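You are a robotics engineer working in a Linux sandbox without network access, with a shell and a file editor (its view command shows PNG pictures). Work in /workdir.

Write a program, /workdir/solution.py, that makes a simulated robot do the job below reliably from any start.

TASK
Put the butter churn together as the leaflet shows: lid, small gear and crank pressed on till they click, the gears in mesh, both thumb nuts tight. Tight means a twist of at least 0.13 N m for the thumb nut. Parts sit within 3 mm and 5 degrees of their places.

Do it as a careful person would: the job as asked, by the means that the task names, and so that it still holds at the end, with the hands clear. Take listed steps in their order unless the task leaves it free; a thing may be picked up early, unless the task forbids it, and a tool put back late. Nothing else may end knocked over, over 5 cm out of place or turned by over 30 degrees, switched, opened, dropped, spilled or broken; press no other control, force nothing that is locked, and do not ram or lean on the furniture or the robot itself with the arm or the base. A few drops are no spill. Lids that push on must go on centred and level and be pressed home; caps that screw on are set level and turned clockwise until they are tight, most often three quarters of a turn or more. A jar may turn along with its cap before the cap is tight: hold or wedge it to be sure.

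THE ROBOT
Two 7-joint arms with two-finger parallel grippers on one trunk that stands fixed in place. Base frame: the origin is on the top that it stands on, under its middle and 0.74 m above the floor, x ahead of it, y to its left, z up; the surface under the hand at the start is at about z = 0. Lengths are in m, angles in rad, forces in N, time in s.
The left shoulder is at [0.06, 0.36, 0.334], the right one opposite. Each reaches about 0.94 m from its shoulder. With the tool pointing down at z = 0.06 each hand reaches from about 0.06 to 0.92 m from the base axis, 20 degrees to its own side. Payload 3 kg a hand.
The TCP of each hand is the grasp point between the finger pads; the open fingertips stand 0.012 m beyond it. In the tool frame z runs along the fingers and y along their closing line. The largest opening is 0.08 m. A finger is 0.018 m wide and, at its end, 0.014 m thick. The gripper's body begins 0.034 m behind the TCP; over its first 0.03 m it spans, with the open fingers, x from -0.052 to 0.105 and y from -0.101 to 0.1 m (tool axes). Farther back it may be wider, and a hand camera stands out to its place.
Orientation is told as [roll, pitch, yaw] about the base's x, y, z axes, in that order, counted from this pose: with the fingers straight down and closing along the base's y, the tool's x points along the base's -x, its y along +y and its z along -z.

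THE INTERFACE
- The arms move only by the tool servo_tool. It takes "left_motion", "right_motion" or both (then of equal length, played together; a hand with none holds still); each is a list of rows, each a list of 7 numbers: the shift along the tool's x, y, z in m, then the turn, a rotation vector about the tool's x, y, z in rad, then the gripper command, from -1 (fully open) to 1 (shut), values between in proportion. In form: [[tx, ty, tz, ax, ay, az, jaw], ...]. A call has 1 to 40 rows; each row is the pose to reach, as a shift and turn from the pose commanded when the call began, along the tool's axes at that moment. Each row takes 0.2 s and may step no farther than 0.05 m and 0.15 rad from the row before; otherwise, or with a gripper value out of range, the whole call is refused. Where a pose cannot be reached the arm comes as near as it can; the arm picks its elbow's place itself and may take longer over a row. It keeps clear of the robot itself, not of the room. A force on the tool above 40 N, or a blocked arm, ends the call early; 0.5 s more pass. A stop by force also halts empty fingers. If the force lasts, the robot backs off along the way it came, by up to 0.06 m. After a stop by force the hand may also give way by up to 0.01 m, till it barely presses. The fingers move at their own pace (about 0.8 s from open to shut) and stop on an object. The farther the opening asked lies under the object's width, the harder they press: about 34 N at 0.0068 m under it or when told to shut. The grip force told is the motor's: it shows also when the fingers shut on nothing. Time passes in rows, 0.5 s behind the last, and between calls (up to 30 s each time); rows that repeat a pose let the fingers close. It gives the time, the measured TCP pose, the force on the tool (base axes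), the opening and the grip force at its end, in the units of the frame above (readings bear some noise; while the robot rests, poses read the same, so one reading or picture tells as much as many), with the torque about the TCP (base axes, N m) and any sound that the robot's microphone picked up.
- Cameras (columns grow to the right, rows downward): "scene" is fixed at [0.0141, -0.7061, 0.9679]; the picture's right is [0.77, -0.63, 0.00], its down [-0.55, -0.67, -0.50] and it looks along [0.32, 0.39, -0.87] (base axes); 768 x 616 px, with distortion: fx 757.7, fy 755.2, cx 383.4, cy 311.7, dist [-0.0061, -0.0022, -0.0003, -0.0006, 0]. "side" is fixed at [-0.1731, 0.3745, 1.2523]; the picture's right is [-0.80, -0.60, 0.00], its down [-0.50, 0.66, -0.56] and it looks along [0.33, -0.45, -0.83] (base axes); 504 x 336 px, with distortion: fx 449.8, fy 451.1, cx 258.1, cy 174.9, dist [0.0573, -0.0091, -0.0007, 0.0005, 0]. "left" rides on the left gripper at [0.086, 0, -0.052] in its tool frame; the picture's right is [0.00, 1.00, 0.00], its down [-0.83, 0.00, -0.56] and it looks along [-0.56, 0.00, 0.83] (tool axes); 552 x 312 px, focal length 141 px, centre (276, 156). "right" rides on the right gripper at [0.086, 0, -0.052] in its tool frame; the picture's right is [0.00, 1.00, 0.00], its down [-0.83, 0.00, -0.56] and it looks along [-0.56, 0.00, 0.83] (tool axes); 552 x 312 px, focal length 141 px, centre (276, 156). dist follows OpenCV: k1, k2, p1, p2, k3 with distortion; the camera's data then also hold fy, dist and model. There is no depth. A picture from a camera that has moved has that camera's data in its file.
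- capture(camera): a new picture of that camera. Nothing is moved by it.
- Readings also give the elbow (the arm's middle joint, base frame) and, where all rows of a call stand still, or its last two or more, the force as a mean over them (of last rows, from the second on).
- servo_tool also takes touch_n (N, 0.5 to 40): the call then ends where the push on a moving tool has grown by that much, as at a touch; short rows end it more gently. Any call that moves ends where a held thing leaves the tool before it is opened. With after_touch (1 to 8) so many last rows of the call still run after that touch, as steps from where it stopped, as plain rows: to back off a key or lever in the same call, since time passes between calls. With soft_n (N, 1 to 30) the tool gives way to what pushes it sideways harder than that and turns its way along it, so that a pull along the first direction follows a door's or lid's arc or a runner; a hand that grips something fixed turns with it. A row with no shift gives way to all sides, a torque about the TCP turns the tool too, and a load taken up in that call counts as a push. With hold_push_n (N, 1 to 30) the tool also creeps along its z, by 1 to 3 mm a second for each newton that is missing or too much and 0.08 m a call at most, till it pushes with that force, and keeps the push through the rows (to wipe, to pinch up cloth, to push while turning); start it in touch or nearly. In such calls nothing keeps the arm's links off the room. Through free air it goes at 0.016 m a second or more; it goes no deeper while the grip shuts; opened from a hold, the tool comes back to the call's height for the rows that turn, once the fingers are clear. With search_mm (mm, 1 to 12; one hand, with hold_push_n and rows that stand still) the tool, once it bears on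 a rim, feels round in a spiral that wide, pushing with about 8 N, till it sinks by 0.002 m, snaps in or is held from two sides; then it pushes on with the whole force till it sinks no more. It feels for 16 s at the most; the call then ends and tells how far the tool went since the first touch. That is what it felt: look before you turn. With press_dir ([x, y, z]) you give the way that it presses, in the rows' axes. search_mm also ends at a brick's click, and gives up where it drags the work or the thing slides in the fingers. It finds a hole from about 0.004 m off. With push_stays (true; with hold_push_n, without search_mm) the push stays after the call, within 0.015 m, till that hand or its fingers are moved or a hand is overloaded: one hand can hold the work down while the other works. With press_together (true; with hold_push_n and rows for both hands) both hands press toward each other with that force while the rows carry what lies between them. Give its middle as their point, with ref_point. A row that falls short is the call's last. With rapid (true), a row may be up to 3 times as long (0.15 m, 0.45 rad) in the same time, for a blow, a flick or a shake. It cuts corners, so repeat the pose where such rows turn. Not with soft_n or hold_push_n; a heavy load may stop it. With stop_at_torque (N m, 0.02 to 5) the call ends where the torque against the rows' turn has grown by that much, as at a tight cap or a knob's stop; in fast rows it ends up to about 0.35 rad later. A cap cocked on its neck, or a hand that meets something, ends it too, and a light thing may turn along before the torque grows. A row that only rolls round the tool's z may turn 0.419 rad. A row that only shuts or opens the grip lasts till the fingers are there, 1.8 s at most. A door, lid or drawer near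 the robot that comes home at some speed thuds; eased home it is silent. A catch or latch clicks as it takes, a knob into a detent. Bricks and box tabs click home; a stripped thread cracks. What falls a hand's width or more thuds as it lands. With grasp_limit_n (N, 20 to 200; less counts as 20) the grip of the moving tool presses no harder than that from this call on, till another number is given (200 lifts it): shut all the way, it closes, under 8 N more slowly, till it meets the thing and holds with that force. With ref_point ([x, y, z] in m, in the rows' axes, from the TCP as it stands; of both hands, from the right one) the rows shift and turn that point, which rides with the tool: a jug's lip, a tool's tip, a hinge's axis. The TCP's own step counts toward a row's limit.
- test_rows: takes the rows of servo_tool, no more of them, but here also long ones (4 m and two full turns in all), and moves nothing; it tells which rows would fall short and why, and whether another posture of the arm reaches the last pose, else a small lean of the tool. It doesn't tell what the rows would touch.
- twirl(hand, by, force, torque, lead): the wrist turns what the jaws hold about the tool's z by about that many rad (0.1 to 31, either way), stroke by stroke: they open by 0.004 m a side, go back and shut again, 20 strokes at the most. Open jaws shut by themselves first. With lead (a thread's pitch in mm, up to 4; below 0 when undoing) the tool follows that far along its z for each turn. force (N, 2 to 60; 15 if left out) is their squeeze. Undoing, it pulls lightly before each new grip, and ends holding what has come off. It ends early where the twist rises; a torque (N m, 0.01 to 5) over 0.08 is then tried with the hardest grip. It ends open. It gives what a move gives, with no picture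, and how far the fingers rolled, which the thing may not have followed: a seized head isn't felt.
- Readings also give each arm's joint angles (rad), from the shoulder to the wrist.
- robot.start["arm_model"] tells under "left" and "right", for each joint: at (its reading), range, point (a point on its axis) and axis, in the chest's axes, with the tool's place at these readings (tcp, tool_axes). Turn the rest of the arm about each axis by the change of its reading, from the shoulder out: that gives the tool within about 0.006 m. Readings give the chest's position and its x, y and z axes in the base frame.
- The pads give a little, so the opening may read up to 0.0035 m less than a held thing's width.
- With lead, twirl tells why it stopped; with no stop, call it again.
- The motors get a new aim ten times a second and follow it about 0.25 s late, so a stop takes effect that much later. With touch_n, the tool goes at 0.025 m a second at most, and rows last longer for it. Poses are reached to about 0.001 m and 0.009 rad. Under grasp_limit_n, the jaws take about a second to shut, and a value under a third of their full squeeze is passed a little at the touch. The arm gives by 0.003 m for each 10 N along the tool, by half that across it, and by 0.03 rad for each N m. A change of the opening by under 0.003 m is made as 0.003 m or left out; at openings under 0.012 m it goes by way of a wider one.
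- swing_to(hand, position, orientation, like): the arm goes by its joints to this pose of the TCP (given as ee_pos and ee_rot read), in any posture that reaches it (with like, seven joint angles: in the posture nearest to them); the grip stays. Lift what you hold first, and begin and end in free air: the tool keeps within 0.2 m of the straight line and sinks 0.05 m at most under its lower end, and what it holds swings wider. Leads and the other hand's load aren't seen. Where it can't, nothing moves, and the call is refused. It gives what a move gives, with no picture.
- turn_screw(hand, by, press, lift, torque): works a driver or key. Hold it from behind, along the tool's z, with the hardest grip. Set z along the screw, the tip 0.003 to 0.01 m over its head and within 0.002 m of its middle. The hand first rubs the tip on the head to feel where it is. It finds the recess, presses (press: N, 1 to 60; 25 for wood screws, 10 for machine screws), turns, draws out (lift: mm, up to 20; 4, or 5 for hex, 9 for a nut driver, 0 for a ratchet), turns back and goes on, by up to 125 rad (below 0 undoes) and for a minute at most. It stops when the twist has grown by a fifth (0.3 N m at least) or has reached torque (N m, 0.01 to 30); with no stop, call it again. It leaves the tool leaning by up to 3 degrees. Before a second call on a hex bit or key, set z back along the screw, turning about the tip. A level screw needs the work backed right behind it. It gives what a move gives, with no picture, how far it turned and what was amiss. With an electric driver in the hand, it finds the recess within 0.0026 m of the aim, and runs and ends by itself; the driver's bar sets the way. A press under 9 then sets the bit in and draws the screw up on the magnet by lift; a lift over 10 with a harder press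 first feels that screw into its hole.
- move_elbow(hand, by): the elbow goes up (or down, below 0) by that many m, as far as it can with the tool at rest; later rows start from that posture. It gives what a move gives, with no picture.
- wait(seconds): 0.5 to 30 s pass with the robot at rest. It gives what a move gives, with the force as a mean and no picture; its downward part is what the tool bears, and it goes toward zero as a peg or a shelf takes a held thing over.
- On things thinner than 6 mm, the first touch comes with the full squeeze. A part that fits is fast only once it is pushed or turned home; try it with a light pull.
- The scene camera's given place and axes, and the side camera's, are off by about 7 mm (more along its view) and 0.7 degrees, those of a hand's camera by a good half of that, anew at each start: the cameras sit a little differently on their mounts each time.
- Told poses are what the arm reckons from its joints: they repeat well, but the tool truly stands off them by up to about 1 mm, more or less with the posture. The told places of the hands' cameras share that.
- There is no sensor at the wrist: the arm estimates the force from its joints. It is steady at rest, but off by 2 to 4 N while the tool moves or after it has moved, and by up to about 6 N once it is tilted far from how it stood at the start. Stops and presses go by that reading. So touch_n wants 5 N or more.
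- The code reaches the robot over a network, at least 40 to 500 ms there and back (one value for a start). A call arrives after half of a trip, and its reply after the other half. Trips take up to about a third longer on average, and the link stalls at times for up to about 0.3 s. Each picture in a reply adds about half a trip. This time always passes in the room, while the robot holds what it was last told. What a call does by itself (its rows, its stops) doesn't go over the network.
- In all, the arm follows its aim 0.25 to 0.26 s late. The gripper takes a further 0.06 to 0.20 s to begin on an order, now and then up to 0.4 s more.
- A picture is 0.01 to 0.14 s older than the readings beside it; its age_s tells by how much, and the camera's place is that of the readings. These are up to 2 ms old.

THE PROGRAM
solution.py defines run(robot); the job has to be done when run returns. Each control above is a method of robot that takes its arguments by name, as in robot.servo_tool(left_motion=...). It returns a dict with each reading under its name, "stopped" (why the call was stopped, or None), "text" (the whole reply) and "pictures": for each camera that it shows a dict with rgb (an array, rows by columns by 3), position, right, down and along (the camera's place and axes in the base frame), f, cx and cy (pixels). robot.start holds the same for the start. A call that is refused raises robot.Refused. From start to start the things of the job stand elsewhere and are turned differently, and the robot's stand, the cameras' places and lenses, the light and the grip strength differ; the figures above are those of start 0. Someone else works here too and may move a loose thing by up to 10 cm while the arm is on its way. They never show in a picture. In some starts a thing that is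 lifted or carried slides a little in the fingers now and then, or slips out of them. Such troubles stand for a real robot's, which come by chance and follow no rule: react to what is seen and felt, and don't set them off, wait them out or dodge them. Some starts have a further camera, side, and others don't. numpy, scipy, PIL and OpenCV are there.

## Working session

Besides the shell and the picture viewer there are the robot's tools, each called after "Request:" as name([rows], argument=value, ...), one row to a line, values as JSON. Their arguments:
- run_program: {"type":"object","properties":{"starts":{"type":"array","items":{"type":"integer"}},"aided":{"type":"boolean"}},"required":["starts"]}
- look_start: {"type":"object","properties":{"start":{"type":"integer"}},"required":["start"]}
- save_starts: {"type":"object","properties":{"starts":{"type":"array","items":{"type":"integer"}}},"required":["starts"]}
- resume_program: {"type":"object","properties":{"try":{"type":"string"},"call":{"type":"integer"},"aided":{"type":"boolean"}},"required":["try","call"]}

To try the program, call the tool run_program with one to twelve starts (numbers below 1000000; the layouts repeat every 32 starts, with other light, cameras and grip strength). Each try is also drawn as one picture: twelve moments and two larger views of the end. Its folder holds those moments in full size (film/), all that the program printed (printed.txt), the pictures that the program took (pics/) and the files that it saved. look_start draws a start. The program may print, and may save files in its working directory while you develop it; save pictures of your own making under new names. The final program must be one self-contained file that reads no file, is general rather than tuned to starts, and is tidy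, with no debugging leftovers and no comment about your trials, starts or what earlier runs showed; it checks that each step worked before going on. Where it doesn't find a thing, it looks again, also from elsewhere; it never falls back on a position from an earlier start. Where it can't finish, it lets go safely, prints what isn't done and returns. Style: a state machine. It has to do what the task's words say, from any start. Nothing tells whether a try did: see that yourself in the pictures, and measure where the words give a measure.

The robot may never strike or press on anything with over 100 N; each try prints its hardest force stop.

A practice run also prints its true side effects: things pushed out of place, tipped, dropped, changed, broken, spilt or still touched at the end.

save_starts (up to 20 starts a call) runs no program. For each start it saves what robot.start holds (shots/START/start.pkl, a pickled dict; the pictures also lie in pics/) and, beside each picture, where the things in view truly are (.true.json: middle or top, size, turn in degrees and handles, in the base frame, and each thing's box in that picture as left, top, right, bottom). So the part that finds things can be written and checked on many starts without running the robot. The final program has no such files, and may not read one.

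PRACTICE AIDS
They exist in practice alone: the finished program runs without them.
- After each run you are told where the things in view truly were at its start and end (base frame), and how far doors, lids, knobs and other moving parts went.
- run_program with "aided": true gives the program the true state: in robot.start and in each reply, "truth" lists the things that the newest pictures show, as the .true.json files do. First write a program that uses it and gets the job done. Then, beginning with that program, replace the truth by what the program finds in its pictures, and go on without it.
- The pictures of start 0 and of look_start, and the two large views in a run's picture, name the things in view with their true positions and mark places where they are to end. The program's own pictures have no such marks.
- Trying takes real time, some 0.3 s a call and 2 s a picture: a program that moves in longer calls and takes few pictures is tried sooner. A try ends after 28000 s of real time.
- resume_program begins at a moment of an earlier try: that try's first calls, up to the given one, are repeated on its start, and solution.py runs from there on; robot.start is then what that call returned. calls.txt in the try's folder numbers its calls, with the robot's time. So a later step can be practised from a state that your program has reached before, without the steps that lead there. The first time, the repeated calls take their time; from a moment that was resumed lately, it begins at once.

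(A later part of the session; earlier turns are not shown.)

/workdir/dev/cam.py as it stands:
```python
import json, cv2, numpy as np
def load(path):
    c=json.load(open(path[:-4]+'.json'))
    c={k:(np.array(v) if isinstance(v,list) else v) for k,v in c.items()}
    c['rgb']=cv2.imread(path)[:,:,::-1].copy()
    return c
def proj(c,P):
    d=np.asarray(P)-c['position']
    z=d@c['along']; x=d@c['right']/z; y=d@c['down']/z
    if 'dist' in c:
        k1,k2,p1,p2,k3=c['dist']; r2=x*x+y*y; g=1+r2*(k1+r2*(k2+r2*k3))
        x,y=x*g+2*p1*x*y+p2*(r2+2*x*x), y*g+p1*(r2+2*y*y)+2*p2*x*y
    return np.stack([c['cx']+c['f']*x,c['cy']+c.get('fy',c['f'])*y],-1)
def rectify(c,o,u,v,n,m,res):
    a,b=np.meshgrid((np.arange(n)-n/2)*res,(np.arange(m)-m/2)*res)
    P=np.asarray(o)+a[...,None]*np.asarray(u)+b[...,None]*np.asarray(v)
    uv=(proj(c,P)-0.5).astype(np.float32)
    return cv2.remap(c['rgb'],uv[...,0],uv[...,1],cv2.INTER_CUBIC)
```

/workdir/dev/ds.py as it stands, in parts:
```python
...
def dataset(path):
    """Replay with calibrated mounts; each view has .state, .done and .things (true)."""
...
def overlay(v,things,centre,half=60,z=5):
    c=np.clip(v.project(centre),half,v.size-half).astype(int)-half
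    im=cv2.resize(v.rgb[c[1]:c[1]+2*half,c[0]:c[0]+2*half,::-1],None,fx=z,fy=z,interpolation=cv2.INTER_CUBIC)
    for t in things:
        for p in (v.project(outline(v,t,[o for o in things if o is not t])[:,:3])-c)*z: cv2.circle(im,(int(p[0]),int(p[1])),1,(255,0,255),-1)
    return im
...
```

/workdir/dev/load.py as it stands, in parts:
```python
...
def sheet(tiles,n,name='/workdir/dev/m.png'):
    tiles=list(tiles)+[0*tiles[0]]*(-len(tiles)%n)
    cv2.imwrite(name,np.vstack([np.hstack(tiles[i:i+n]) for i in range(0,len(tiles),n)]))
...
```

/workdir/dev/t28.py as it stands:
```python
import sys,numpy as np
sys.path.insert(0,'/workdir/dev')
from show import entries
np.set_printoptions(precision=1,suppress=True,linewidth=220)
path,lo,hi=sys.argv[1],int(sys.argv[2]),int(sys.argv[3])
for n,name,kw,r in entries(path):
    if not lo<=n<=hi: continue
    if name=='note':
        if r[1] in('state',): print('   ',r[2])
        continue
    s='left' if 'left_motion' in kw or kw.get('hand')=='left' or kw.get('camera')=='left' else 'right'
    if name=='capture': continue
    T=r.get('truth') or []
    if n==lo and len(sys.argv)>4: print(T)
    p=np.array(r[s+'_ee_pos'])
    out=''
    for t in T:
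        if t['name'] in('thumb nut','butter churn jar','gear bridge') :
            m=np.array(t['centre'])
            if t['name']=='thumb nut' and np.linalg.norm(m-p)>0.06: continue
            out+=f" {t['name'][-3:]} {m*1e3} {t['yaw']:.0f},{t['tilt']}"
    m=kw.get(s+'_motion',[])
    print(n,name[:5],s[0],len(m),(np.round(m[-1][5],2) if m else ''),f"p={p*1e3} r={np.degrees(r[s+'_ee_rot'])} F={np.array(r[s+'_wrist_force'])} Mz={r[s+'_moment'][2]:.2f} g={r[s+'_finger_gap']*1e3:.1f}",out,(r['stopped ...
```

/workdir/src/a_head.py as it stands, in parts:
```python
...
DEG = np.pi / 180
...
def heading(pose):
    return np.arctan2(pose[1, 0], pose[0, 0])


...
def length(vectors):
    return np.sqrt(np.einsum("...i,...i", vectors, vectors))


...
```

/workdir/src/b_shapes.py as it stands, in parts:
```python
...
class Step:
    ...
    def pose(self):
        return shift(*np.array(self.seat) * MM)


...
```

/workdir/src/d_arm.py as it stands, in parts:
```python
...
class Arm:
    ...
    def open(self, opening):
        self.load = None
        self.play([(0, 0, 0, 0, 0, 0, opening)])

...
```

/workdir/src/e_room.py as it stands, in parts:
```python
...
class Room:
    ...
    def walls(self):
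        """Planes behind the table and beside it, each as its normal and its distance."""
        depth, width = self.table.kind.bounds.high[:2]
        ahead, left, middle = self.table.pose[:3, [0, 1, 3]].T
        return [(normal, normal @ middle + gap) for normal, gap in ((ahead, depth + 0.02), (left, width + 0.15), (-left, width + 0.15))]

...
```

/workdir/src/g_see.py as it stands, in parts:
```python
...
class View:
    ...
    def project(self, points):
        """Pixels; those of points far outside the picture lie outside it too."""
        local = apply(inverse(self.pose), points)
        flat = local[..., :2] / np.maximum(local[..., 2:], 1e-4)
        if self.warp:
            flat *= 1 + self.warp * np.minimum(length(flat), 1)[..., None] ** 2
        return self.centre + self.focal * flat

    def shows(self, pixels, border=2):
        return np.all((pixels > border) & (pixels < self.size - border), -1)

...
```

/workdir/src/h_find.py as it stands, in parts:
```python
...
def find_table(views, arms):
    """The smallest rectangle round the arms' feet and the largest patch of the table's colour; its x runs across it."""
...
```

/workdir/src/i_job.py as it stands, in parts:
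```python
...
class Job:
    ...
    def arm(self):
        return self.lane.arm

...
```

```bash
cd /workdir; export OMP_NUM_THREADS=1; python dev/show.py runs/024_start97 "blocked,survey,take" | cut -c1-250; python dev/show.py runs/024_start90 "blocked,survey,take" | cut -c1-250
```

```text
 <START c0 t0>
 <SURVEY c2 t3> survey [] ;
 <PLAN0 c29 t56> <PICK c29 t56> take 7.9 [  0.4  -1.2 137.5]; <STAGE c42 t111>
 <PLAN0 c50 t128> <PICK c50 t128> take 7.9 [  0.4   0.4 137.5]; <AIM c61 t148> <SEAT c69 t161> <CHECK c70 t170>
 <PLAN1 c74 t175> <PICK c74 t175> take 22.6 [ 0.6 -0.  26.7]; <AIM c86 t196> <SEAT c93 t206> <PRESS c94 t211> <MAKE_ROOM c95 t215> <CHECK c95 t215>
 <PLAN2 c99 t220> <PICK c99 t220> take 14.7 [ 0.2 -0.1 21.6]; <AIM c109 t237> <SEAT c119 t254> <PRESS c120 t257> <CHECK c121 t262>
 <PLAN3 c125 t266> <PICK c125 t266> take 17.3 [-0.1 -0.3 43.9]; <AIM c135 t283> <SEAT c142 t295> <CHECK c145 t306>
 <PLAN4 c149 t311> <PICK c149 t311> take 14.5 [-8.2 -0.1 35. ]; <STAGE c162 t337>
 <RECOVER c165 t343>
 <SURVEY c167 t346> survey [] ;
 <PLAN4 c214 t439> <PICK c214 t439> blocked no clear way for the left arm;
 <PLAN4 c215 t462> <PICK c215 t462> blocked no clear way for the left arm;
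 <PLAN4 c216 t469> <PICK c216 t469> blocked no clear way for the left arm;
 <PLAN4 c217 t475> <PICK c217 t475> blocked no clear way for the left arm;
 <PLAN4 c218 t484> <PICK c218 t484> blocked no clear way for the left arm;
 <PLAN4 c219 t491> <PICK c219 t491> blocked no clear way for the left arm;
 <PLAN4 c220 t501> <PICK c220 t501> take 14.9 [-29.3  -0.1  22.3]; <STAGE c233 t533>
 <PLAN4 c245 t556> <PICK c245 t556> take 15.0 [ 0.5 -0.2 34.3]; <AIM c256 t574> <SEAT c262 t582> <CHECK c263 t589>
 <PLAN5 c267 t594> <PICK c267 t594>
 <PLAN5 c274 t606> <PICK c274 t606>
 <PLAN5 c283 t624> <PICK c283 t624>
 <PLAN5 c288 t634> <PICK c288 t634>
 <PLAN5 c297 t652> <PICK c297 t652>
 <PLAN5 c305 t668> <PICK c305 t668>
 <PLAN5 c314 t685> <PICK c314 t685>
 <PLAN5 c322 t701> <PICK c322 t701>
 <PLAN5 c330 t717> <PICK c330 t717>
 <PLAN5 c338 t732> <PICK c338 t732>
 <PLAN5 c346 t748> <PICK c346 t748>
 <PLAN5 c354 t764> <PICK c354 t764>
 <PLAN5 c363 t781> <PICK c363 t781>
 <PLAN5 c372 t798> <PICK c372 t798>
 <PLAN5 c381 t814> <PICK c381 t814>
 <PLAN5 c389 t830> <PICK c389 t830>
 <PLAN5 c398 t847> <PICK c398 t847>
 <PLAN5 c406 t863> <PICK c406 t863>
 <PLAN5 c415 t880> <PICK c415 t880>
 <PLAN5 c420 t890> <PICK c420 t890>
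 <PLAN5 c428 t907> <PICK c428 t907>
 <PLAN5 c436 t923> <PICK c436 t923>
 <PLAN5 c445 t940> <PICK c445 t940>
 <PLAN5 c453 t955> <PICK c453 t955>
 <PLAN5 c461 t971> <PICK c461 t971>
 <PLAN5 c466 t980> <PICK c466 t980>
 <PLAN5 c475 t998> <PICK c475 t998>
 <PLAN5 c480 t1008> <PICK c480 t1008>
 <PLAN5 c489 t1026> <PICK c489 t1026>
 <PLAN5 c497 t1041> <PICK c497 t1041>
 <PLAN5 c505 t1058> <PICK c505 t1058>
 <PLAN5 c513 t1073> <PICK c513 t1073>
 <PLAN5 c521 t1089> <PICK c521 t1089>
 <PLAN5 c529 t1104> <PICK c529 t1104>
 <PLAN5 c537 t1120> <PICK c537 t1120>
 <PLAN5 c545 t1136> <PICK c545 t1136>
 <PLAN5 c554 t1153> <PICK c554 t1153>
 <PLAN5 c562 t1168> <PICK c562 t1168>
 <PLAN5 c571 t1185> <PICK c571 t1185>
 <PLAN5 c580 t1201> <PICK c580 t1201>
 <PLAN5 c588 t1217> <PICK c588 t1217>
 <PLAN5 c593 t1226> <PICK c593 t1226>
 <PLAN5 c601 t1244> <PICK c601 t1244>
 <PLAN5 c606 t1253> <PICK c606 t1253>
 <PLAN5 c615 t1271> <PICK c615 t1271>
 <PLAN5 c623 t1286> <PICK c623 t1286>
 <PLAN5 c631 t1302> <PICK c631 t1302>
 <PLAN5 c640 t1319> <PICK c640 t1319>
 <PLAN5 c649 t1336> <PICK c649 t1336>
 <PLAN5 c657 t1352> <PICK c657 t1352>
 <PLAN5 c665 t1368> <PICK c665 t1368>
 <PLAN5 c673 t1383> <PICK c673 t1383>
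 <PLAN5 c682 t1400> <PICK c682 t1400>
 <PLAN5 c691 t1417> <PICK c691 t1417>
 <PLAN5 c699 t1433> <PICK c699 t1433>
 <PLAN5 c707 t1448> <PICK c707 t1448>
 <PLAN5 c716 t1465> <PICK c716 t1465>
 <PLAN5 c724 t1481> <PICK c724 t1481>
 <PLAN5 c733 t1498> <PICK c733 t1498>
 <PLAN5 c741 t1514> <PICK c741 t1514>
 <PLAN5 c749 t1529> <PICK c749 t1529>
 <PLAN5 c757 t1545> <PICK c757 t1545>
 <PLAN5 c765 t1560> <PICK c765 t1560>
 <PLAN5 c773 t1576> <PICK c773 t1576>
 <PLAN5 c782 t1593> <PICK c782 t1593>
 <PLAN5 c790 t1609> <PICK c790 t1609>
 <PLAN5 c799 t1627> <PICK c799 t1627>
 <PLAN5 c808 t1644> <PICK c808 t1644>
 <PLAN5 c816 t1660> <PICK c816 t1660>
 <PLAN5 c824 t1676> <PICK c824 t1676>
 <PLAN5 c833 t1693> <PICK c833 t1693>
 <PLAN5 c841 t1709> <PICK c841 t1709>
 <PLAN5 c850 t1726> <PICK c850 t1726>
 <PLAN5 c858 t1742> <PICK c858 t1742>
 <PLAN5 c867 t1759> <PICK c867 t1759>
 <PLAN5 c876 t1776> <PICK c876 t1776>
 <PLAN5 c884 t1793> <PICK c884 t1793>
 <PLAN5 c892 t1809> <PICK c892 t1809>
 <PLAN5 c901 t1826> <PICK c901 t1826>
 <PLAN5 c907 t1836> <PICK c907 t1836>
 <PLAN5 c916 t1854> <PICK c916 t1854>
 <PLAN5 c924 t1870> <PICK c924 t1870>
 <PLAN5 c933 t1887> <PICK c933 t1887>
 <PLAN5 c942 t1904> <PICK c942 t1904>
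 <PLAN5 c950 t1920> <PICK c950 t1920>
 <PLAN5 c958 t1936> <PICK c958 t1936>
 <PLAN5 c967 t1953> <PICK c967 t1953>
 <PLAN5 c975 t1969> <PICK c975 t1969>
 <PLAN5 c984 t1986> <PICK c984 t1986>
 <PLAN5 c992 t2001> <PICK c992 t2001>
 <PLAN5 c1000 t2017> <PICK c1000 t2017>
 <PLAN5 c1009 t2035> <PICK c1009 t2035>
 <PLAN5 c1018 t2053> <PICK c1018 t2053>
 <PLAN5 c1024 t2064> <PICK c1024 t2064>
 <PLAN5 c1033 t2082> <PICK c1033 t2082>
 <PLAN5 c1042 t2099> <PICK c1042 t2099>
 <PLAN5 c1050 t2116> <PICK c1050 t2116>
 <PLAN5 c1059 t2133> <PICK c1059 t2133>
 <PLAN5 c1067 t2149> <PICK c1067 t2149>
 <PLAN5 c1075 t2165> <PICK c1075 t2165>
 <PLAN5 c1084 t2182> <PICK c1084 t2182>
 <PLAN5 c1092 t2198> <PICK c1092 t2198>
 <PLAN5 c1100 t2214> <PICK c1100 t2214>
 <PLAN5 c1108 t2230> <PICK c1108 t2230>
 <PLAN5 c1117 t2248> <PICK c1117 t2248>
 <PLAN5 c1126 t2264> <PICK c1126 t2264>
 <PLAN5 c1135 t2282> <PICK c1135 t2282>
 <PLAN5 c1140 t2291> <PICK c1140 t2291>
 <PLAN5 c1148 t2308> <PICK c1148 t2308>
 <PLAN5 c1156 t2324> <PICK c1156 t2324>
 <PLAN5 c1164 t2340> <PICK c1164 t2340>
 <PLAN5 c1173 t2357> <PICK c1173 t2357>
 <PLAN5 c1181 t2372> <PICK c1181 t2372>
 <PLAN5 c1189 t2388> <PICK c1189 t2388>
 <PLAN5 c1197 t2404> <PICK c1197 t2404>
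 <PLAN5 c1205 t2419> <PICK c1205 t2419>
 <PLAN5 c1213 t2436> <PICK c1213 t2436>
 <PLAN5 c1221 t2451> <PICK c1221 t2451> take 14.9 [-27.2   0.   15. ]; <STAGE c1232 t2473>
 <PLAN5 c1240 t2489> <PICK c1240 t2489> take 15.1 [ 0.2  0.  33.8]; <AIM c1251 t2509> <SEAT c1257 t2517> <CHECK c1258 t2524>
 <PLAN6 c1262 t2528> <PICK c1262 t2528> take 31.3 [-25.6  -0.   14. ]; <AIM c1273 t2549> <SEAT c1280 t2560> <CHECK c1281 t2565>
 <PLAN7 c1285 t2569> <PICK c1285 t2569> take 24.1 [-0.1  0.1 15.2]; <STAGE c1297 t2594>
 <PLAN7 c1305 t2609> <PICK c1305 t2609> take 24.1 [-0.5  0.  15.3]; <AIM c1316 t2629> <SEAT c1324 t2641> <TIGHTEN c1325 t2644> <CHECK c1560 t2993>
 <PLAN8 c1563 t2997> <PICK c1563 t2997> take 23.6 [-10.3   0.   15.5]; <STAGE c1574 t3018>
 <PLAN8 c1582 t3034> <PICK c1582 t3034>
 <PLAN8 c1589 t3045> <PICK c1589 t3045> take 24.0 [ 3.5  0.  16.4]; <STAGE c1600 t3064>
 <PLAN8 c1608 t3079> <PICK c1608 t3079> take 23.6 [ 0.2  0.  14.9]; <AIM c1618 t3095> <SEAT c1625 t3107> <TIGHTEN c1626 t3109> <CHECK c1892 t3482>
 <PLAN9 c1895 t3486> <PICK c1895 t3486> take 19.9 [-19.5  57.6  26.1]; <STAGE c1907 t3506>
 <PLAN9 c1915 t3522> <PICK c1915 t3522> take 20.8 [ 0.1 -0.  15.4];
 <RECOVER c1927 t3541>
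 <SURVEY c1929 t3544> survey [] ;
 <PLAN9 c1972 t3630> <PICK c1972 t3630> take 20.8 [ 0.2 -0.1 15. ]; <AIM c1985 t3659> <SEAT c1991 t3669> <PRESS c1992 t3672> <CHECK c1993 t3676>
 <PLAN10 c1997 t3681> <FINISH c1997 t3681>
 <START c0 t0>
 <SURVEY c2 t3> survey [] ;
 <PLAN0 c26 t50> <PICK c26 t50> take 7.7 [  0.7  -0.4 137.9]; <AIM c39 t96> <SEAT c46 t109> <CHECK c47 t117>
 <PLAN1 c51 t122> <PICK c51 t122> take 22.9 [-0.5  0.  26.9]; <STAGE c64 t147>
 <RECOVER c69 t156>
 <SURVEY c71 t159> survey [] ;
 <PLAN1 c111 t241> <PICK c111 t241> take 22.9 [ 0.3 -0.1 26.5]; <AIM c121 t281> <SEAT c127 t294> <PRESS c128 t299> <MAKE_ROOM c129 t303> <CHECK c129 t303>
 <PLAN2 c133 t308> <PICK c133 t308> take 14.6 [-0.4 -0.  20.7]; <AIM c143 t325> <SEAT c149 t338> <PRESS c150 t341> <CHECK c152 t349>
 <PLAN3 c156 t354> <PICK c156 t354> take 17.4 [ 0.1  0.1 43.5]; <AIM c166 t370> <SEAT c172 t380> <CHECK c173 t383>
 <PLAN4 c177 t388> <PICK c177 t388> take 14.6 [-0.2  0.1 33.3]; <STAGE c191 t419>
 <PLAN4 c199 t434> <PICK c199 t434> take 14.6 [-0.7 -0.1 34.2]; <AIM c213 t462> <SEAT c222 t475> <CHECK c223 t481>
 <PLAN5 c227 t486> <PICK c227 t486> take 14.9 [-8.8 -0.1 35.2]; <STAGE c239 t508>
 <PLAN5 c247 t522> <PICK c247 t522> take 15.2 [ 0.  -0.1 33.8]; <AIM c257 t538> <SEAT c264 t549> <CHECK c265 t555>
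 <PLAN6 c269 t561> <PICK c269 t561> take 31.3 [-26.2  -0.1  13.7]; <AIM c280 t581> <SEAT c287 t592> <CHECK c288 t597>
 <PLAN7 c292 t602> <PICK c292 t602> take 23.9 [ 0.1  0.  15.8]; <STAGE c305 t626>
 <PLAN7 c313 t640> <PICK c313 t640> take 23.9 [ 0.2  0.  15.7]; <AIM c326 t664> <SEAT c332 t675> <TIGHTEN c333 t678>
 <RECOVER c478 t905> <REGRIP c480 t908> take 23.6 [-1.1  0.  16. ]; <SEAT c489 t922> <TIGHTEN c490 t923> <CHECK c539 t995>
 <PLAN8 c542 t999> <PICK c542 t999> take 23.9 [ 3.4 -0.  17.4]; <STAGE c553 t1016>
 <PLAN8 c561 t1031> <PICK c561 t1031> take 0.0 [-0.3 -0.  14.8];
 <RECOVER c570 t1045>
 <SURVEY c572 t1048> survey [] ;
 <PLAN8 c613 t1134> <PICK c613 t1134> take 23.9 [-0.1  0.  15.4]; <AIM c625 t1166> <SEAT c633 t1179> <TIGHTEN c634 t1182> <CHECK c769 t1384>
 <PLAN9 c772 t1387> <PICK c772 t1387> take 20.1 [-25.3  57.5  18.3];
 <RECOVER c788 t1422>
 <SURVEY c790 t1425> survey [] ;
 <PLAN9 c825 t1493> <PICK c825 t1493> take 20.8 [ -0.2 -57.5  32.6]; <STAGE c836 t1526>
 <PLAN9 c844 t1542> <PICK c844 t1542>
 <PLAN9 c850 t1556> <PICK c850 t1556> take 20.8 [-0.3  0.  15.9]; <AIM c859 t1572> <SEAT c867 t1585> <PRESS c870 t1592> <CHECK c871 t1596>
 <PLAN10 c875 t1601> <FINISH c875 t1601>
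```

```bash
cd /workdir; export OMP_NUM_THREADS=1; python dev/show.py runs/024_start97 "locate,polish,gone" 214 330 | cut -c1-700; python dev/show.py runs/024_start97 "locate,polish,gone" 1200 1232 | cut -c1-700; python dev/t28.py runs/024_start90 470 480 | cut -c1-230;  python dev/show.py runs/024_start90 "locate,polish,gone,calls,hold" 552 571 | cut -c1-300
```

```text
 polish sleeve [(90, 1.13, 1.6), (90, 1.09, 1.56)];
 <PLAN4 c214 t439> <PICK c214 t439>
 <PLAN4 c215 t462> <PICK c215 t462>
 <PLAN4 c216 t469> <PICK c216 t469>
 <PLAN4 c217 t475> <PICK c217 t475>
 <PLAN4 c218 t484> <PICK c218 t484>
 <PLAN4 c219 t491> <PICK c219 t491>
 <PLAN4 c220 t501> <PICK c220 t501> locate sleeve [(1.19)] [-51.7  97.1   0. ] 0; polish sleeve [(90, 0.74, 1.02), (90, 0.73, 1.01)]; locate sleeve [(1.31), (0.74)] [-51.7  97.4   0. ] 0; <STAGE c233 t533>
 <PLAN4 c245 t556> <PICK c245 t556> polish sleeve [(90, 0.75, 1.17), (90, 0.68, 1.1)]; locate sleeve [(1.21), (0.75)] [166.3 -59.5   0. ] 0; polish sleeve [(90, 1.03, 1.46), (90, 0.93, 1.37)]; locate sleeve [(1.44), (1.03)] [166.3 -59.2   0. ] 0; <AIM c256 t574> locate churn [(1.41)] [ 180.6 -229.1    0. ] 0; locate churn [(1.41)] [ 180.8 -229.4    0. ] 0; <SEAT c262 t582> <CHECK c263 t589> polish churn [(0, 1.38, 1.5)];
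 <PLAN5 c267 t594> <PICK c267 t594> polish sleeve [(90, 1.45, 1.87), (90, 1.35, 1.78), (0, 0.74, 1.22)]; locate sleeve [(1.35), (1.45)] [288.6  78.5   7.7] 90; polish sleeve [(90, 1.56, 1.98), (90, 1.32, 1.73), (0, 0.78, 1.25)]; locate sleeve [(1.32), (1.56)] [276.6 107.5   7.7] 90;
 <PLAN5 c274 t606> <PICK c274 t606> polish sleeve [(90, 1.05, 1.49), (90, 1.0, 1.44), (0, 0.55, 1.02)]; locate sleeve [(1.02), (1.05)] [277.5 109.2   7.7] 90; polish sleeve [(90, 1.17, 1.59), (90, 0.98, 1.4)]; locate sleeve [(0.99), (1.17)] [289.3  79.4   7.7] 90;
 <PLAN5 c283 t624> <PICK c283 t624> polish sleeve [(90, 1.51, 1.93), (90, 1.4, 1.82), (0, 0.76, 1.25)]; locate sleeve [(1.4), (1.51)] [276.8 107.9   7.7] 90;
 <PLAN5 c288 t634> <PICK c288 t634> polish sleeve [(90, 1.17, 1.6), (90, 1.08, 1.52), (0, 0.71, 1.22)]; locate sleeve [(1.1), (1.17)] [277.5 109.    7.7] 90; polish sleeve [(90, 1.16, 1.58), (90, 0.95, 1.37), (0, 0.46, 0.97)]; locate sleeve [(0.95), (1.16)] [289.   79.5   7.7] 90;
 <PLAN5 c297 t652> <PICK c297 t652> polish sleeve [(90, 1.48, 1.9), (90, 1.37, 1.8), (0, 0.77, 1.25)]; locate sleeve [(1.38), (1.48)] [288.7  78.3   7.7] 90; polish sleeve [(90, 1.58, 1.99), (90, 1.33, 1.74), (0, 0.77, 1.26)]; locate sleeve [(1.35), (1.58)] [276.7 107.4   7.7] 90;
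 <PLAN5 c305 t668> <PICK c305 t668> polish sleeve [(90, 0.91, 1.35), (90, 0.88, 1.32), (0, 0.66, 1.17)]; locate sleeve [(1.1), (0.91)] [276.9 109.    7.7] 90; polish sleeve [(90, 1.14, 1.57), (90, 0.95, 1.38)]; locate sleeve [(0.95), (1.14)] [289.6  79.3   7.7] 90;
 <PLAN5 c314 t685> <PICK c314 t685> polish sleeve [(90, 1.54, 1.94), (90, 1.43, 1.83), (0, 0.81, 1.31)]; locate sleeve [(1.45), (1.54)] [288.3  77.5   7.7] 90; polish sleeve [(90, 1.59, 2.0), (90, 1.34, 1.74), (0, 0.75, 1.2)]; locate sleeve [(1.34), (1.59)] [276.5 107.6   7.7] 90;
 <PLAN5 c322 t701> <PICK c322 t701> polish sleeve [(90, 0.83, 1.27), (90, 0.81, 1.25), (0, 0.62, 1.1)]; locate sleeve [(1.03), (0.83)] [277.4 108.8   7.7] 90; polish sleeve [(90, 1.19, 1.6), (90, 1.01, 1.42)]; locate sleeve [(1.0), (1.19)] [289.2  79.4   7.7] 90;
 <PLAN5 c330 t717> <PICK c330 t717>
 polish sleeve [(90, 1.57, 2.0), (90, 1.48, 1.91), (0, 0.77, 1.26)]; locate sleeve [(1.49), (1.57)] [288.3  77.6   7.7] 90; polish sleeve [(90, 1.57, 1.98), (90, 1.31, 1.72), (0, 0.75, 1.22)]; locate sleeve [(1.32), (1.57)] [276.5 107.6   7.7] 90;
 <PLAN5 c1205 t2419> <PICK c1205 t2419> polish sleeve [(90, 0.98, 1.42), (90, 0.94, 1.37), (0, 0.57, 1.05)]; locate sleeve [(0.95), (0.98)] [276.9 109.1   7.7] 90; polish sleeve [(90, 1.13, 1.56), (90, 0.93, 1.36), (0, 0.42, 0.91)]; locate sleeve [(0.93), (1.13)] [289.3  79.2   7.7] 90;
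 <PLAN5 c1213 t2436> <PICK c1213 t2436> polish sleeve [(90, 1.48, 1.91), (90, 1.37, 1.8), (0, 0.78, 1.28)]; locate sleeve [(1.41), (1.48)] [287.9  78.4   7.7] 90; polish sleeve [(90, 1.56, 1.97), (90, 1.3, 1.72), (0, 0.75, 1.22)]; locate sleeve [(1.3), (1.56)] [276.4 107.1   7.7] 90;
 <PLAN5 c1221 t2451> <PICK c1221 t2451> polish sleeve [(0, 0.62, 1.1)]; locate sleeve [(1.03), (0.62)] [277.4 109.4   7.7] 90; polish sleeve [(0, 0.46, 0.96)]; locate sleeve [(0.97), (0.46)] [277.3 108.9   7.7] 90; <STAGE c1232 t2473>
470 servo l 1 0.14 p=[ 195.4 -243.5  187. ] r=[   0.6   -0.1 -128.3] F=[ 0.3  2.5 17.3] Mz=0.01 g=23.6  jar [ 163. -217.   63.] 154,0 dge [ 177. -202.  165.] -41,6 nut [ 195. -245.  179.] 100,0 
471 servo l 1 0.14 p=[ 195.6 -243.7  186.9] r=[   0.6    0.2 -136.4] F=[ 3.7  2.9 16.9] Mz=0.04 g=23.6  jar [ 163. -217.   63.] 154,0 dge [ 177. -202.  165.] -41,5 nut [ 195. -245.  179.] 91,0 
472 servo l 1 0.14 p=[ 195.7 -244.   186.7] r=[   0.5    0.3 -144.7] F=[ 5.1  0.7 16.8] Mz=0.05 g=23.6  jar [ 163. -217.   63.] 154,0 dge [ 177. -202.  165.] -41,5 nut [ 195. -245.  179.] 83,0 
473 servo l 1 0.14 p=[ 195.8 -244.2  186.2] r=[   0.4    0.1 -153. ] F=[ 2.5 -0.1 16.8] Mz=0.05 g=23.6  jar [ 163. -217.   63.] 154,0 dge [ 177. -202.  165.] -41,5 nut [ 195. -245.  179.] 74,0 
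474 servo l 1 0.14 p=[ 195.9 -244.4  186.2] r=[   0.4    0.1 -161.5] F=[ 3.3  0.  18.7] Mz=0.15 g=23.6  jar [ 163. -217.   63.] 154,0 dge [ 177. -202.  165.] -41,5 nut [ 195. -245.  179.] 66,0 
475 servo l 1 0.13 p=[ 196.  -244.7  186.1] r=[   0.4    0.3 -169.2] F=[ 3.2 -2.8 16.8] Mz=0.06 g=23.6  jar [ 163. -217.   63.] 154,0 dge [ 177. -202.  165.] -41,5 nut [ 195. -245.  179.] 58,0 
476 servo l 1 0.0 p=[ 196.  -244.4  186.3] r=[   0.3    0.3 -169.1] F=[ 3.7 -6.   7.1] Mz=0.11 g=23.6  jar [ 163. -217.   63.] 154,0 dge [ 177. -201.  166.] -41,5 nut [ 195. -244.  179.] 58,0 
477 servo l 1 0.0 p=[ 196.2 -244.4  186. ] r=[   0.2    0.3 -169.1] F=[-0.1  0.4  0.3] Mz=0.03 g=36.6  jar [ 163. -217.   63.] 155,0 dge [ 177. -201.  165.] -41,5 nut [ 195. -244.  179.] 58,0 
478 servo l 4 -1.31 p=[ 194.  -242.4  184.2] r=[   0.     0.2 -159.2] F=[-1.6  0.4 -0.3] Mz=0.05 g=36.6  jar [ 163. -217.   63.] 155,0 dge [ 176. -202.  166.] -41,1 nut [ 195. -244.  179.] 58,0 stopped in row 2 (left ha
    RECOVER
479 servo l 1 0.0 p=[ 194.  -242.4  184.3] r=[   0.1    0.2 -159.2] F=[-1.7  0.7 -0.3] Mz=0.05 g=48.7  jar [ 163. -217.   63.] 155,0 dge [ 176. -201.  166.] -41,4 nut [ 195. -244.  179.] 58,0 
480 servo l 2 -0.0 p=[ 193.9 -242.3  260.5] r=[   0.1    0.2 -159.3] F=[-0.6 -0.9 -0.2] Mz=0.06 g=48.7  jar [ 163. -217.   63.] 155,0 dge [ 176. -201.  166.] -41,5 
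    REGRIP

  552 servo l 1 {} p=[ 293.3 -318.9   17.7] r=[   0.2  -14.9 -150.3] F=[ 1.1 -2.4  1.9] Mz=0.08 g=23.9 
  553 servo l 6 {} p=[ 294.4 -319.8  253.5] r=[  -0.1  -14.9 -150.2] F=[-0.4  1.1 -1.2] Mz=0.06 g=23.9  <STAGE c553 t1016> hold 1.45 1.45 [-0.8  0.2  0. ] [-0.7  0.2 -0.1] [0. 0. 0.];
  555 swing l 0 {} p=[222.9 -54.4 250. ] r=[  0.  -14.8 164.9] F=[ 2.6 -0.4  0.2] Mz=0.03 g=23.9 
  556 servo l 1 {} p=[222.9 -54.5 249.8] r=[  0.5 -14.8 164.8] F=[ 2.3 -0.5 -0.1] Mz=-0.03 g=23.9  hold 1.42 1.43 [ 0.6 -0.   0. ] [-0.1 -0.1  0.6] [ 0. -0.  0.];
  558 servo l 5 {} p=[222.8 -55.2  42.7] r=[  0.3 -15.1 164.8] F=[-0.3  0.6  1.6] Mz=0.17 g=23.9 
  559 servo l 19 {'touch_n': 6} p=[222.7 -55.   17.4] r=[  0.3 -15.1 164.2] F=[-1.5  0.9  2.6] Mz=0.10 g=23.9 stopped in row 15 (left hand): the force on the to
  560 servo l 1 {} p=[222.7 -55.   17.4] r=[  0.3 -15.1 164.2] F=[-1.3  0.8  2.3] Mz=0.11 g=36.0 
  561 servo l 6 {} p=[222.2 -54.4 250.4] r=[  0.3 -14.9 164.3] F=[ 1.  -1.8  1.9] Mz=0.07 g=36.0 
 <PLAN8 c561 t1031> <PICK c561 t1031>
  562 servo l 1 {} p=[222.  -54.5 249.7] r=[  0.2 -15.1 164.2] F=[ 0.6 -1.6  2.4] Mz=0.09 g=36.0 
  563 swing l 0 {} p=[221.5 -54.7 255.1] r=[  0.2   0.  149.9] F=[-1.1 -0.5 -0.4] Mz=0.01 g=36.0 
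  564 servo l 1 {} p=[221.5 -54.8 255. ] r=[ -0.3  -0.2 150. ] F=[-1.5 -0.6 -0.2] Mz=0.06 g=36.0  polish thumb nut [(180, 1.46, 1.9), (90, 0.89, 1.33), (90, 0.87, 1.31)]; locate thumb nut [(1.74), (1.46)] [222.6 -56.1   0. ] 0;
  566 servo l 5 {} p=[222.7 -56.3  70.1] r=[  0.    0.2 150. ] F=[ 0.2  0.  -0.9] Mz=0.04 g=36.0  polish thumb nut [(180, 1.22, 1.65), (90, 1.13, 1.54), (90, 1.01, 1.42)]; locate thumb nut [(1.67), (1.22)] [221.9 -54.9   0. ] 0;
  568 servo l 3 {} p=[221.9 -55.3  39.8] r=[  0.    0.2 150. ] F=[-0.1 -1.5  1.4] Mz=0.16 g=36.0 
  569 servo l 7 {'touch_n': 9} p=[221.8 -55.3  15.7] r=[  0.1  -0.3 150. ] F=[-0.5 -0.8  1.1] Mz=0.16 g=36.0 
  570 servo l 1 {} p=[222.  -55.6  14.8] r=[  0.1  -0.3 150. ] F=[-0.5 -0.6  1.4] Mz=0.13 g=0.0 
 <RECOVER c570 t1045>
  571 servo l 1 {} p=[222.  -55.6  14.8] r=[  0.1  -0.3 150. ] F=[-0.6 -0.6  1.4] Mz=0.13 g=12.1 
```

View /workdir/runs/024_start105/film.png

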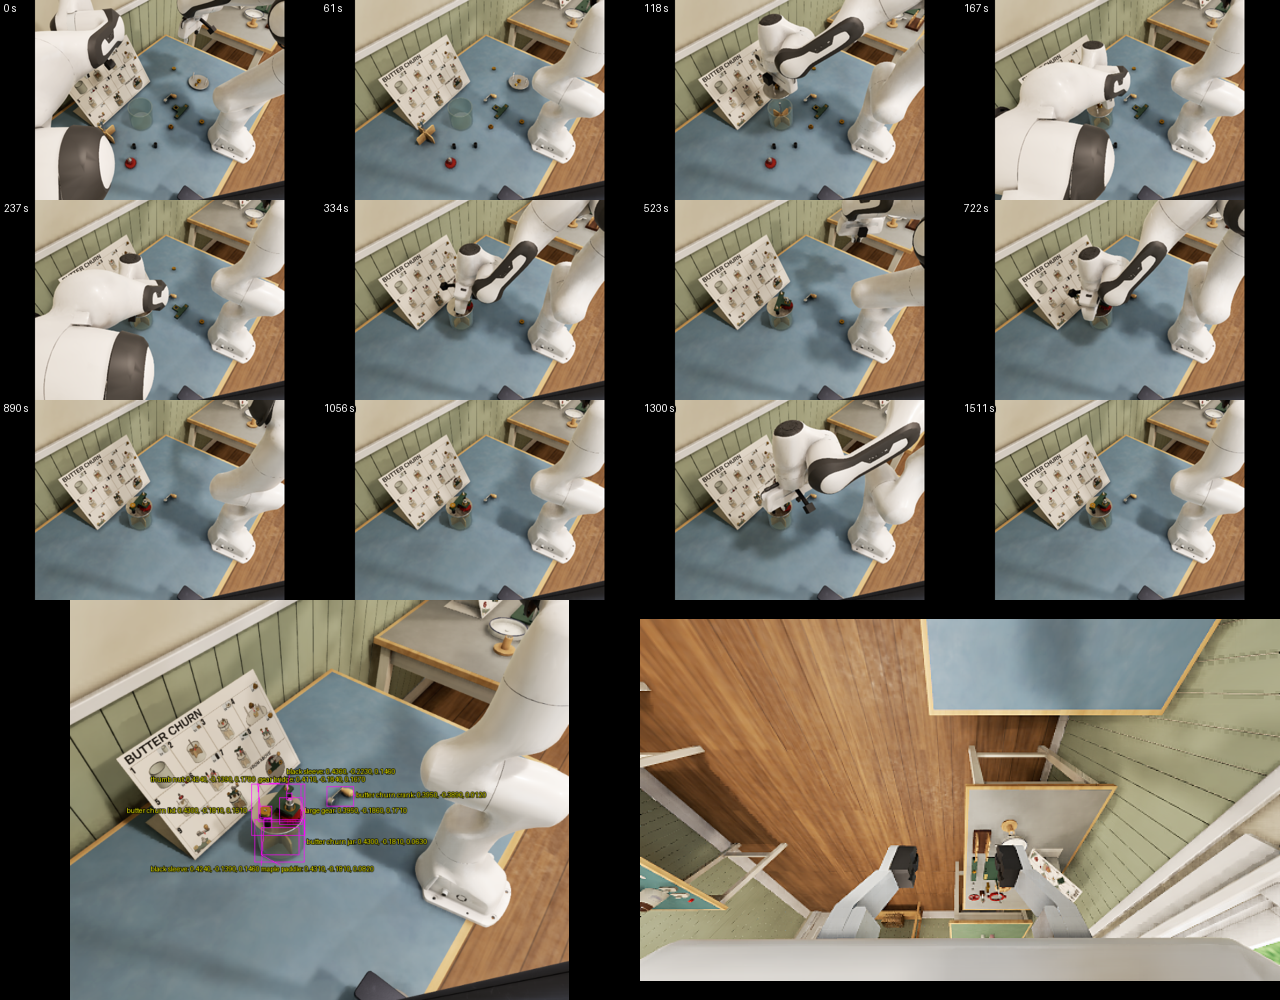

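```bash
cd /workdir; export OMP_NUM_THREADS=1; cat dev/load.py; cat dev/ds.py | head -70; cat dev/t25.py
```

```text
import os,sys,glob,time,pickle; sys.path.insert(0,'/workdir/dev')
for f in sorted(glob.glob('/workdir/src/[a-i]_*.py')): exec(compile(open(f).read(),f,'exec'))
exec(open('/workdir/dev/aid.py').read())
from truth import truth,start
from cam import proj
np.set_printoptions(precision=3,suppress=True,linewidth=200)
class Fake:
    def __init__(s,k): s.start=start(k)
def sheet(tiles,n,name='/workdir/dev/m.png'):
    tiles=list(tiles)+[0*tiles[0]]*(-len(tiles)%n)
    cv2.imwrite(name,np.vstack([np.hstack(tiles[i:i+n]) for i in range(0,len(tiles),n)]))
exec(open('/workdir/dev/runlog.py').read())
def DEBUG(*w): pass
exec(open('/workdir/dev/load.py').read())
import show
def dataset(path):
    """Replay with calibrated mounts; each view has .state, .done and .things (true)."""
    R=Replay(path); notes=[(e[0],e[3]) for e in R.log if e[1]=='note']
    ms=[w for n,w in notes if w[1]=='mounts']
    if not ms:
        job=Job(Tape(path)); job.start(); job.survey(); ms=[(0,0,[a.mount for a in job.room.arms])]
    for a,m in zip(R.arms,ms[0][2]): a.mount=m
    for v in R.views:
        v.state,v.done=[w[2:4] for n,w in notes if w[1]=='state' and n<v.n][-1]; v.things=[true_thing(t) for t in v.truth or []]; v.load=[]
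    return R
def overlay(v,things,centre,half=60,z=5):
    c=np.clip(v.project(centre),half,v.size-half).astype(int)-half
    im=cv2.resize(v.rgb[c[1]:c[1]+2*half,c[0]:c[0]+2*half,::-1],None,fx=z,fy=z,interpolation=cv2.INTER_CUBIC)
    for t in things:
        for p in (v.project(outline(v,t,[o for o in things if o is not t])[:,:3])-c)*z: cv2.circle(im,(int(p[0]),int(p[1])),1,(255,0,255),-1)
    return im
def why(room,arm,q,opening=None):
    c,r=arm.chain.spheres(q,hand_spheres(opening) if opening else arm.carried()); c=c[0]; other=room.other(arm); out=[]
    for k,(n,o) in enumerate(room.walls()): d=o-c@n-r; out.append((d.min(),f'wall{k}',d.argmin()))
    d=c[:,2]-r-room.floor; d[:15]=9; out.append((d.min(),'floor',d.argmin()))
    for th,name in [(t,t.kind.name) for t in room.things]+list(zip(room.fixtures,('mast','pedL','pedR')))+[(other.body(other.parked,0.08) if opening else other.body(other.posture,other.gap),'other')]:
        d=th.kind.distance(th.pose,c)-r-th.margin
        if th.pose is arm.chain.foot: d[:15]=9
        out.append((d.min(),name,d.argmin()))
    return [(float(round(a*1e3,1)),b,int(c)) for a,b,c in sorted(out)[:3]]
exec(open('/workdir/dev/t20.py').read().split("if __name__=='__main__':\n  for")[0])
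from itertools import groupby
# scores of true things in survey views
for path in sys.argv[1:]:
    R=online(path) if os.path.exists(path+'/online.pkl') else dataset(path); E=R.eyes; room=R.room
    for (state,done),vs in groupby(R.views,key=lambda v:(v.state,v.done)):
        vs=list(vs)
        if state!='SURVEY': continue
        room.table=find_table(E.first+vs,R.arms); E.views=vs; T={}
        for v in vs:
            for t in v.things: T[t.kind.name,tuple((t.pose[:2,3]*100).round())]=t
        vs[-1].things=list(T.values()); c=true_churn(vs[-1],done)
        room.things=[c]+[t for t in T.values() if length(t.pose[:2,3]-c.pose[:2,3])>0.06]
        print(path[-2:],done,len(vs),' '.join(f"{t.kind.name[:5]}:{E.sharpen(t,vs,6*MM):.2f}/{E.search(t,vs).likeness(t.pose,np.eye(4)[None])[0][0]:.2f}" for t in room.things),flush=True)
        for v in vs: v.__dict__.pop('slopes',None); v.evidences={}
```

```bash
cd /workdir; export OMP_NUM_THREADS=1; cat dev/runlog.py; cat > dev/t31.py <<'E'
exec(open('/workdir/dev/ds.py').read())
R=dataset('runs/024_start105')
vs=[v for v in R.views if v.state=='SURVEY' and 221<v.n<310]
R.room.table=find_table(R.eyes.first+vs,R.arms); print(R.room.table.pose[:3,3],R.room.table.kind.bounds.high,heading(R.room.table.pose)/DEG,R.room.walls())
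p=np.array([0.778,-0.519,0.013]); tiles=[]
for v in vs:
    px=v.project(p); print(v.n,v.arm.name,px,length(v.pose[:3,3]-p))
    if v.shows(px): tiles.append(overlay(v,[],p,30,5))
sheet(tiles[:12],4)
E
timeout 500 python dev/t31.py
```

```text
def readlog(path):
    out=[]
    with open(path+'/log.pkl','rb') as f:
        while True:
            try: e=pickle.load(f)
            except Exception: return out
            if e[1]!='note':
                for p in e[3].get('pictures',{}).values(): p['rgb']=cv2.imdecode(p['rgb'],1)
            out.append(e)
class Replay:
    """Views of a logged run, with the truth."""
    def __init__(s,path,limit=None):
        s.log=readlog(path); s.start=s.log[0][3]; s.arms=[Arm(s,n) for n in ('left','right')]; s.room=Room(s.arms); s.eyes=Eyes(s,s.room); s.views=[]; s.T={}
        s.see(s.start)
        for n,name,kw,r in s.log[1:]:
            if name=='note': continue
            if name=='capture':
                a=s.arms[kw['camera']=='right']; v=View(r['pictures'][a.name],s.room,a); v.n=n; v.truth=r.get('truth'); s.views.append(v)
                if limit and len(s.views)>=limit: break
                if not limit: s.see(r)
            elif 'left_ee_pos' in r:
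                for a in s.arms: a.note(r)
    def see(s,r):
        for t in r.get('truth') or []: s.T[(t['name'],tuple(t['centre']))]=t
class End(BaseException): pass
class Tape:
    """A robot that answers from a log."""
    class Refused(Exception): pass
    def __init__(s,path): s.log=[e for e in readlog(path) if e[1]!='note']; s.start=s.log[0][3]; s.k=0
    def __getattr__(s,name):
        def call(**kw):
            s.k+=1
            if s.k>=len(s.log) or s.log[s.k][1]!=name: s.last=(name,kw); raise End
            return s.log[s.k][3]
        return call
class Ghost:
    """A robot that moves at once and always shows its first pictures."""
    class Refused(Exception): pass
    def __init__(s,k):
        s.start=start(k); s.r=dict(s.start); s.r['stopped']=None; s.A={n:Arm(s,n) for n in ('left','right')}; s.time=0; s.shots=[]
    def put(s,n,q):
        T=s.A[n].chain.tool(q)[0]; s.time+=0.7+np.abs(q-s.r[n+'_joint angles']).max()/0.7; s.r=dict(s.r)
        s.r[n+'_joint angles']=list(q); s.r[n+'_ee_pos']=T[:3,3]; s.r[n+'_ee_rot']=Rotation.from_matrix((T@DOWN)[:3,:3]).as_euler('xyz'); return s.r
    def swing_to(s,hand,like,**k): return s.put(hand,np.array(like))
    def servo_tool(s,**k):
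        n='left' if 'left_motion' in k else 'right'; row=k[n+'_motion'][-1]; q=np.array(s.r[n+'_joint angles']); c=s.A[n].chain
        return s.put(n,c.solve((c.tool(q)[0]@shift(*row[:3])@turn(*row[3:6]))[None],q)[0][0])
    def capture(s,camera):
        a=s.A[camera]; p=dict(s.start['pictures'][camera]); M=a.chain.tool(s.r[camera+'_joint angles'])[0]@inverse(a.pose)
        p['position']=apply(M,p['position'])
        for k in ('right','down','along'): p[k]=M[:3,:3]@p[k]
        s.shots.append((camera[0],(M@a.pose)[:2,3].round(2).tolist(),round(heading(M@a.pose@DOWN)/DEG)))
        return {'pictures':{camera:p}}
[ 0.4 -0.2  0. ] [0.4 0.7 0. ] 0.0 [(array([1., 0., 0.]), np.float64(0.7999999713897705)), (array([0., 1., 0.]), np.float64(0.6200000286102295)), (array([-0., -1., -0.]), np.float64(1.0200000047683715))]
225 right [250.8 -88.1] 0.39899433024220177
227 right [ 556. -174.] 0.5443682460291058
229 right [498.4 131.6] 0.7342226646732828
231 right [422.4  85.1] 0.4963250130495241
233 right [  55.4 -201.3] 0.5021058653557483
235 right [184.6 181.4] 0.5997669011470458
237 right [ 74.2 -36.3] 0.49791278925911875
239 right [ 394.4 -174.5] 0.446609914049859
241 right [178.4 171.3] 0.5772065956536945
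243 right [167.5 158.8] 0.5592118267340682
245 right [270.6 201.2] 0.5880335166341265
247 right [389.7 157. ] 0.5663187451410798
249 right [ 42.2 123.4] 0.7326855590233903
251 right [ -631.7 -1226.4] 0.6634430838205275
253 right [285.8 141.7] 0.4122509009118425
255 right [283.3 202.9] 0.6000773788212637
257 right [154.  208.2] 0.8034059069625904
259 right [220.3 226.2] 0.7883759901627582
261 right [-127.6  -49.2] 0.7334461737430228
263 right [245.4 132.9] 0.4076475240166439
265 right [ -28.1 -120.8] 0.5711067487700873
270 left [304.8 257.2] 1.031936536486895
275 right [ 75.7 -34.6] 0.4985041794238248
277 right [ 390.9 -168.7] 0.44801319753437857
279 right [422.6  85.4] 0.4958055126272319
281 right [  49.9 -205.1] 0.5004230716194665
283 right [251.2 -87.2] 0.39946994703204664
285 right [499.5 132. ] 0.7356200409698611
287 right [143.2 114. ] 0.5099075527051263
289 right [270.1 200.6] 0.5878115141193468
291 right [284.8 177.5] 0.49495938473145085
293 right [183.1 189.4] 0.6356265026120804
295 right [-20.4  60.2] 0.7186698748437885
297 right [177.8 171.5] 0.576262910920301
299 right [ -633.9 -1233. ] 0.6639986146706938
301 right [244.8 132.9] 0.406510851087225
303 right [219.3 226.3] 0.7883454386026959
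305 right [153.3 208.3] 0.80386933543071
307 right [390.5 157.2] 0.5659009623438934
309 right [ -30.6 -123.1] 0.5697866358669911
```

View /workdir/dev/m.png

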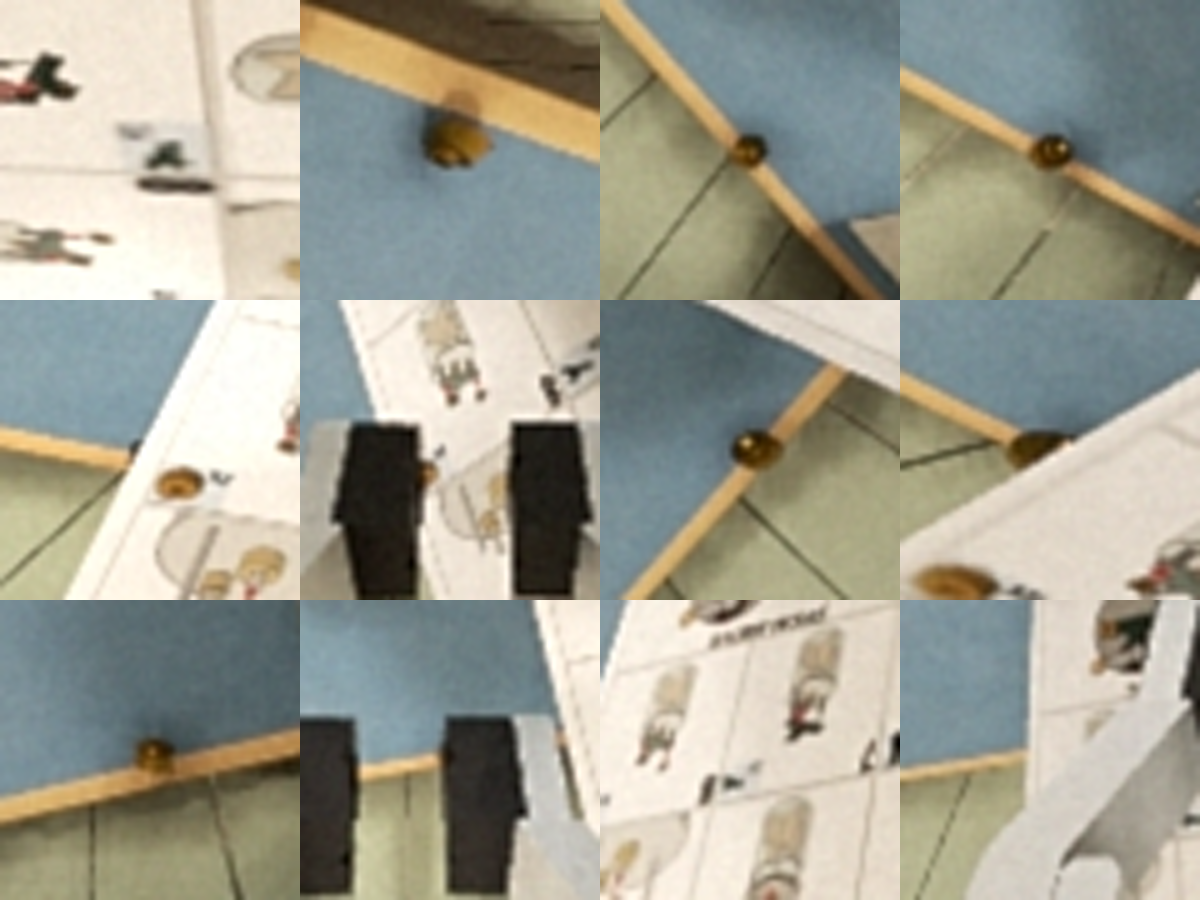

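```bash
cd /workdir; export OMP_NUM_THREADS=1; ls runs/024_start105/film | head -20; python - <<'E'
import cv2,glob,numpy as np
im=cv2.imread('start0/pics/000_scene.png'); print(im.shape)
f=sorted(glob.glob('runs/024_start105/film/*'))
a=cv2.imread(f[9]); print(f[9],a.shape)
h,w=a.shape[:2]
t1=cv2.resize(a[int(.08*h):int(.3*h),int(.42*w):int(.66*w)],(720,540),interpolation=cv2.INTER_CUBIC)
t2=cv2.resize(a[int(.75*h):int(.97*h),int(.62*w):int(.86*w)],(720,540),interpolation=cv2.INTER_CUBIC)
cv2.imwrite('dev/m.png',np.hstack([t1,t2]))
E
```

```text
00_0s.png
01_61s.png
02_118s.png
03_167s.png
04_237s.png
05_334s.png
06_523s.png
07_722s.png
08_890s.png
09_1056s.png
10_1300s.png
11_1511s.png
(616, 768, 3)
runs/024_start105/film/09_1056s.png (400, 640, 3)
```

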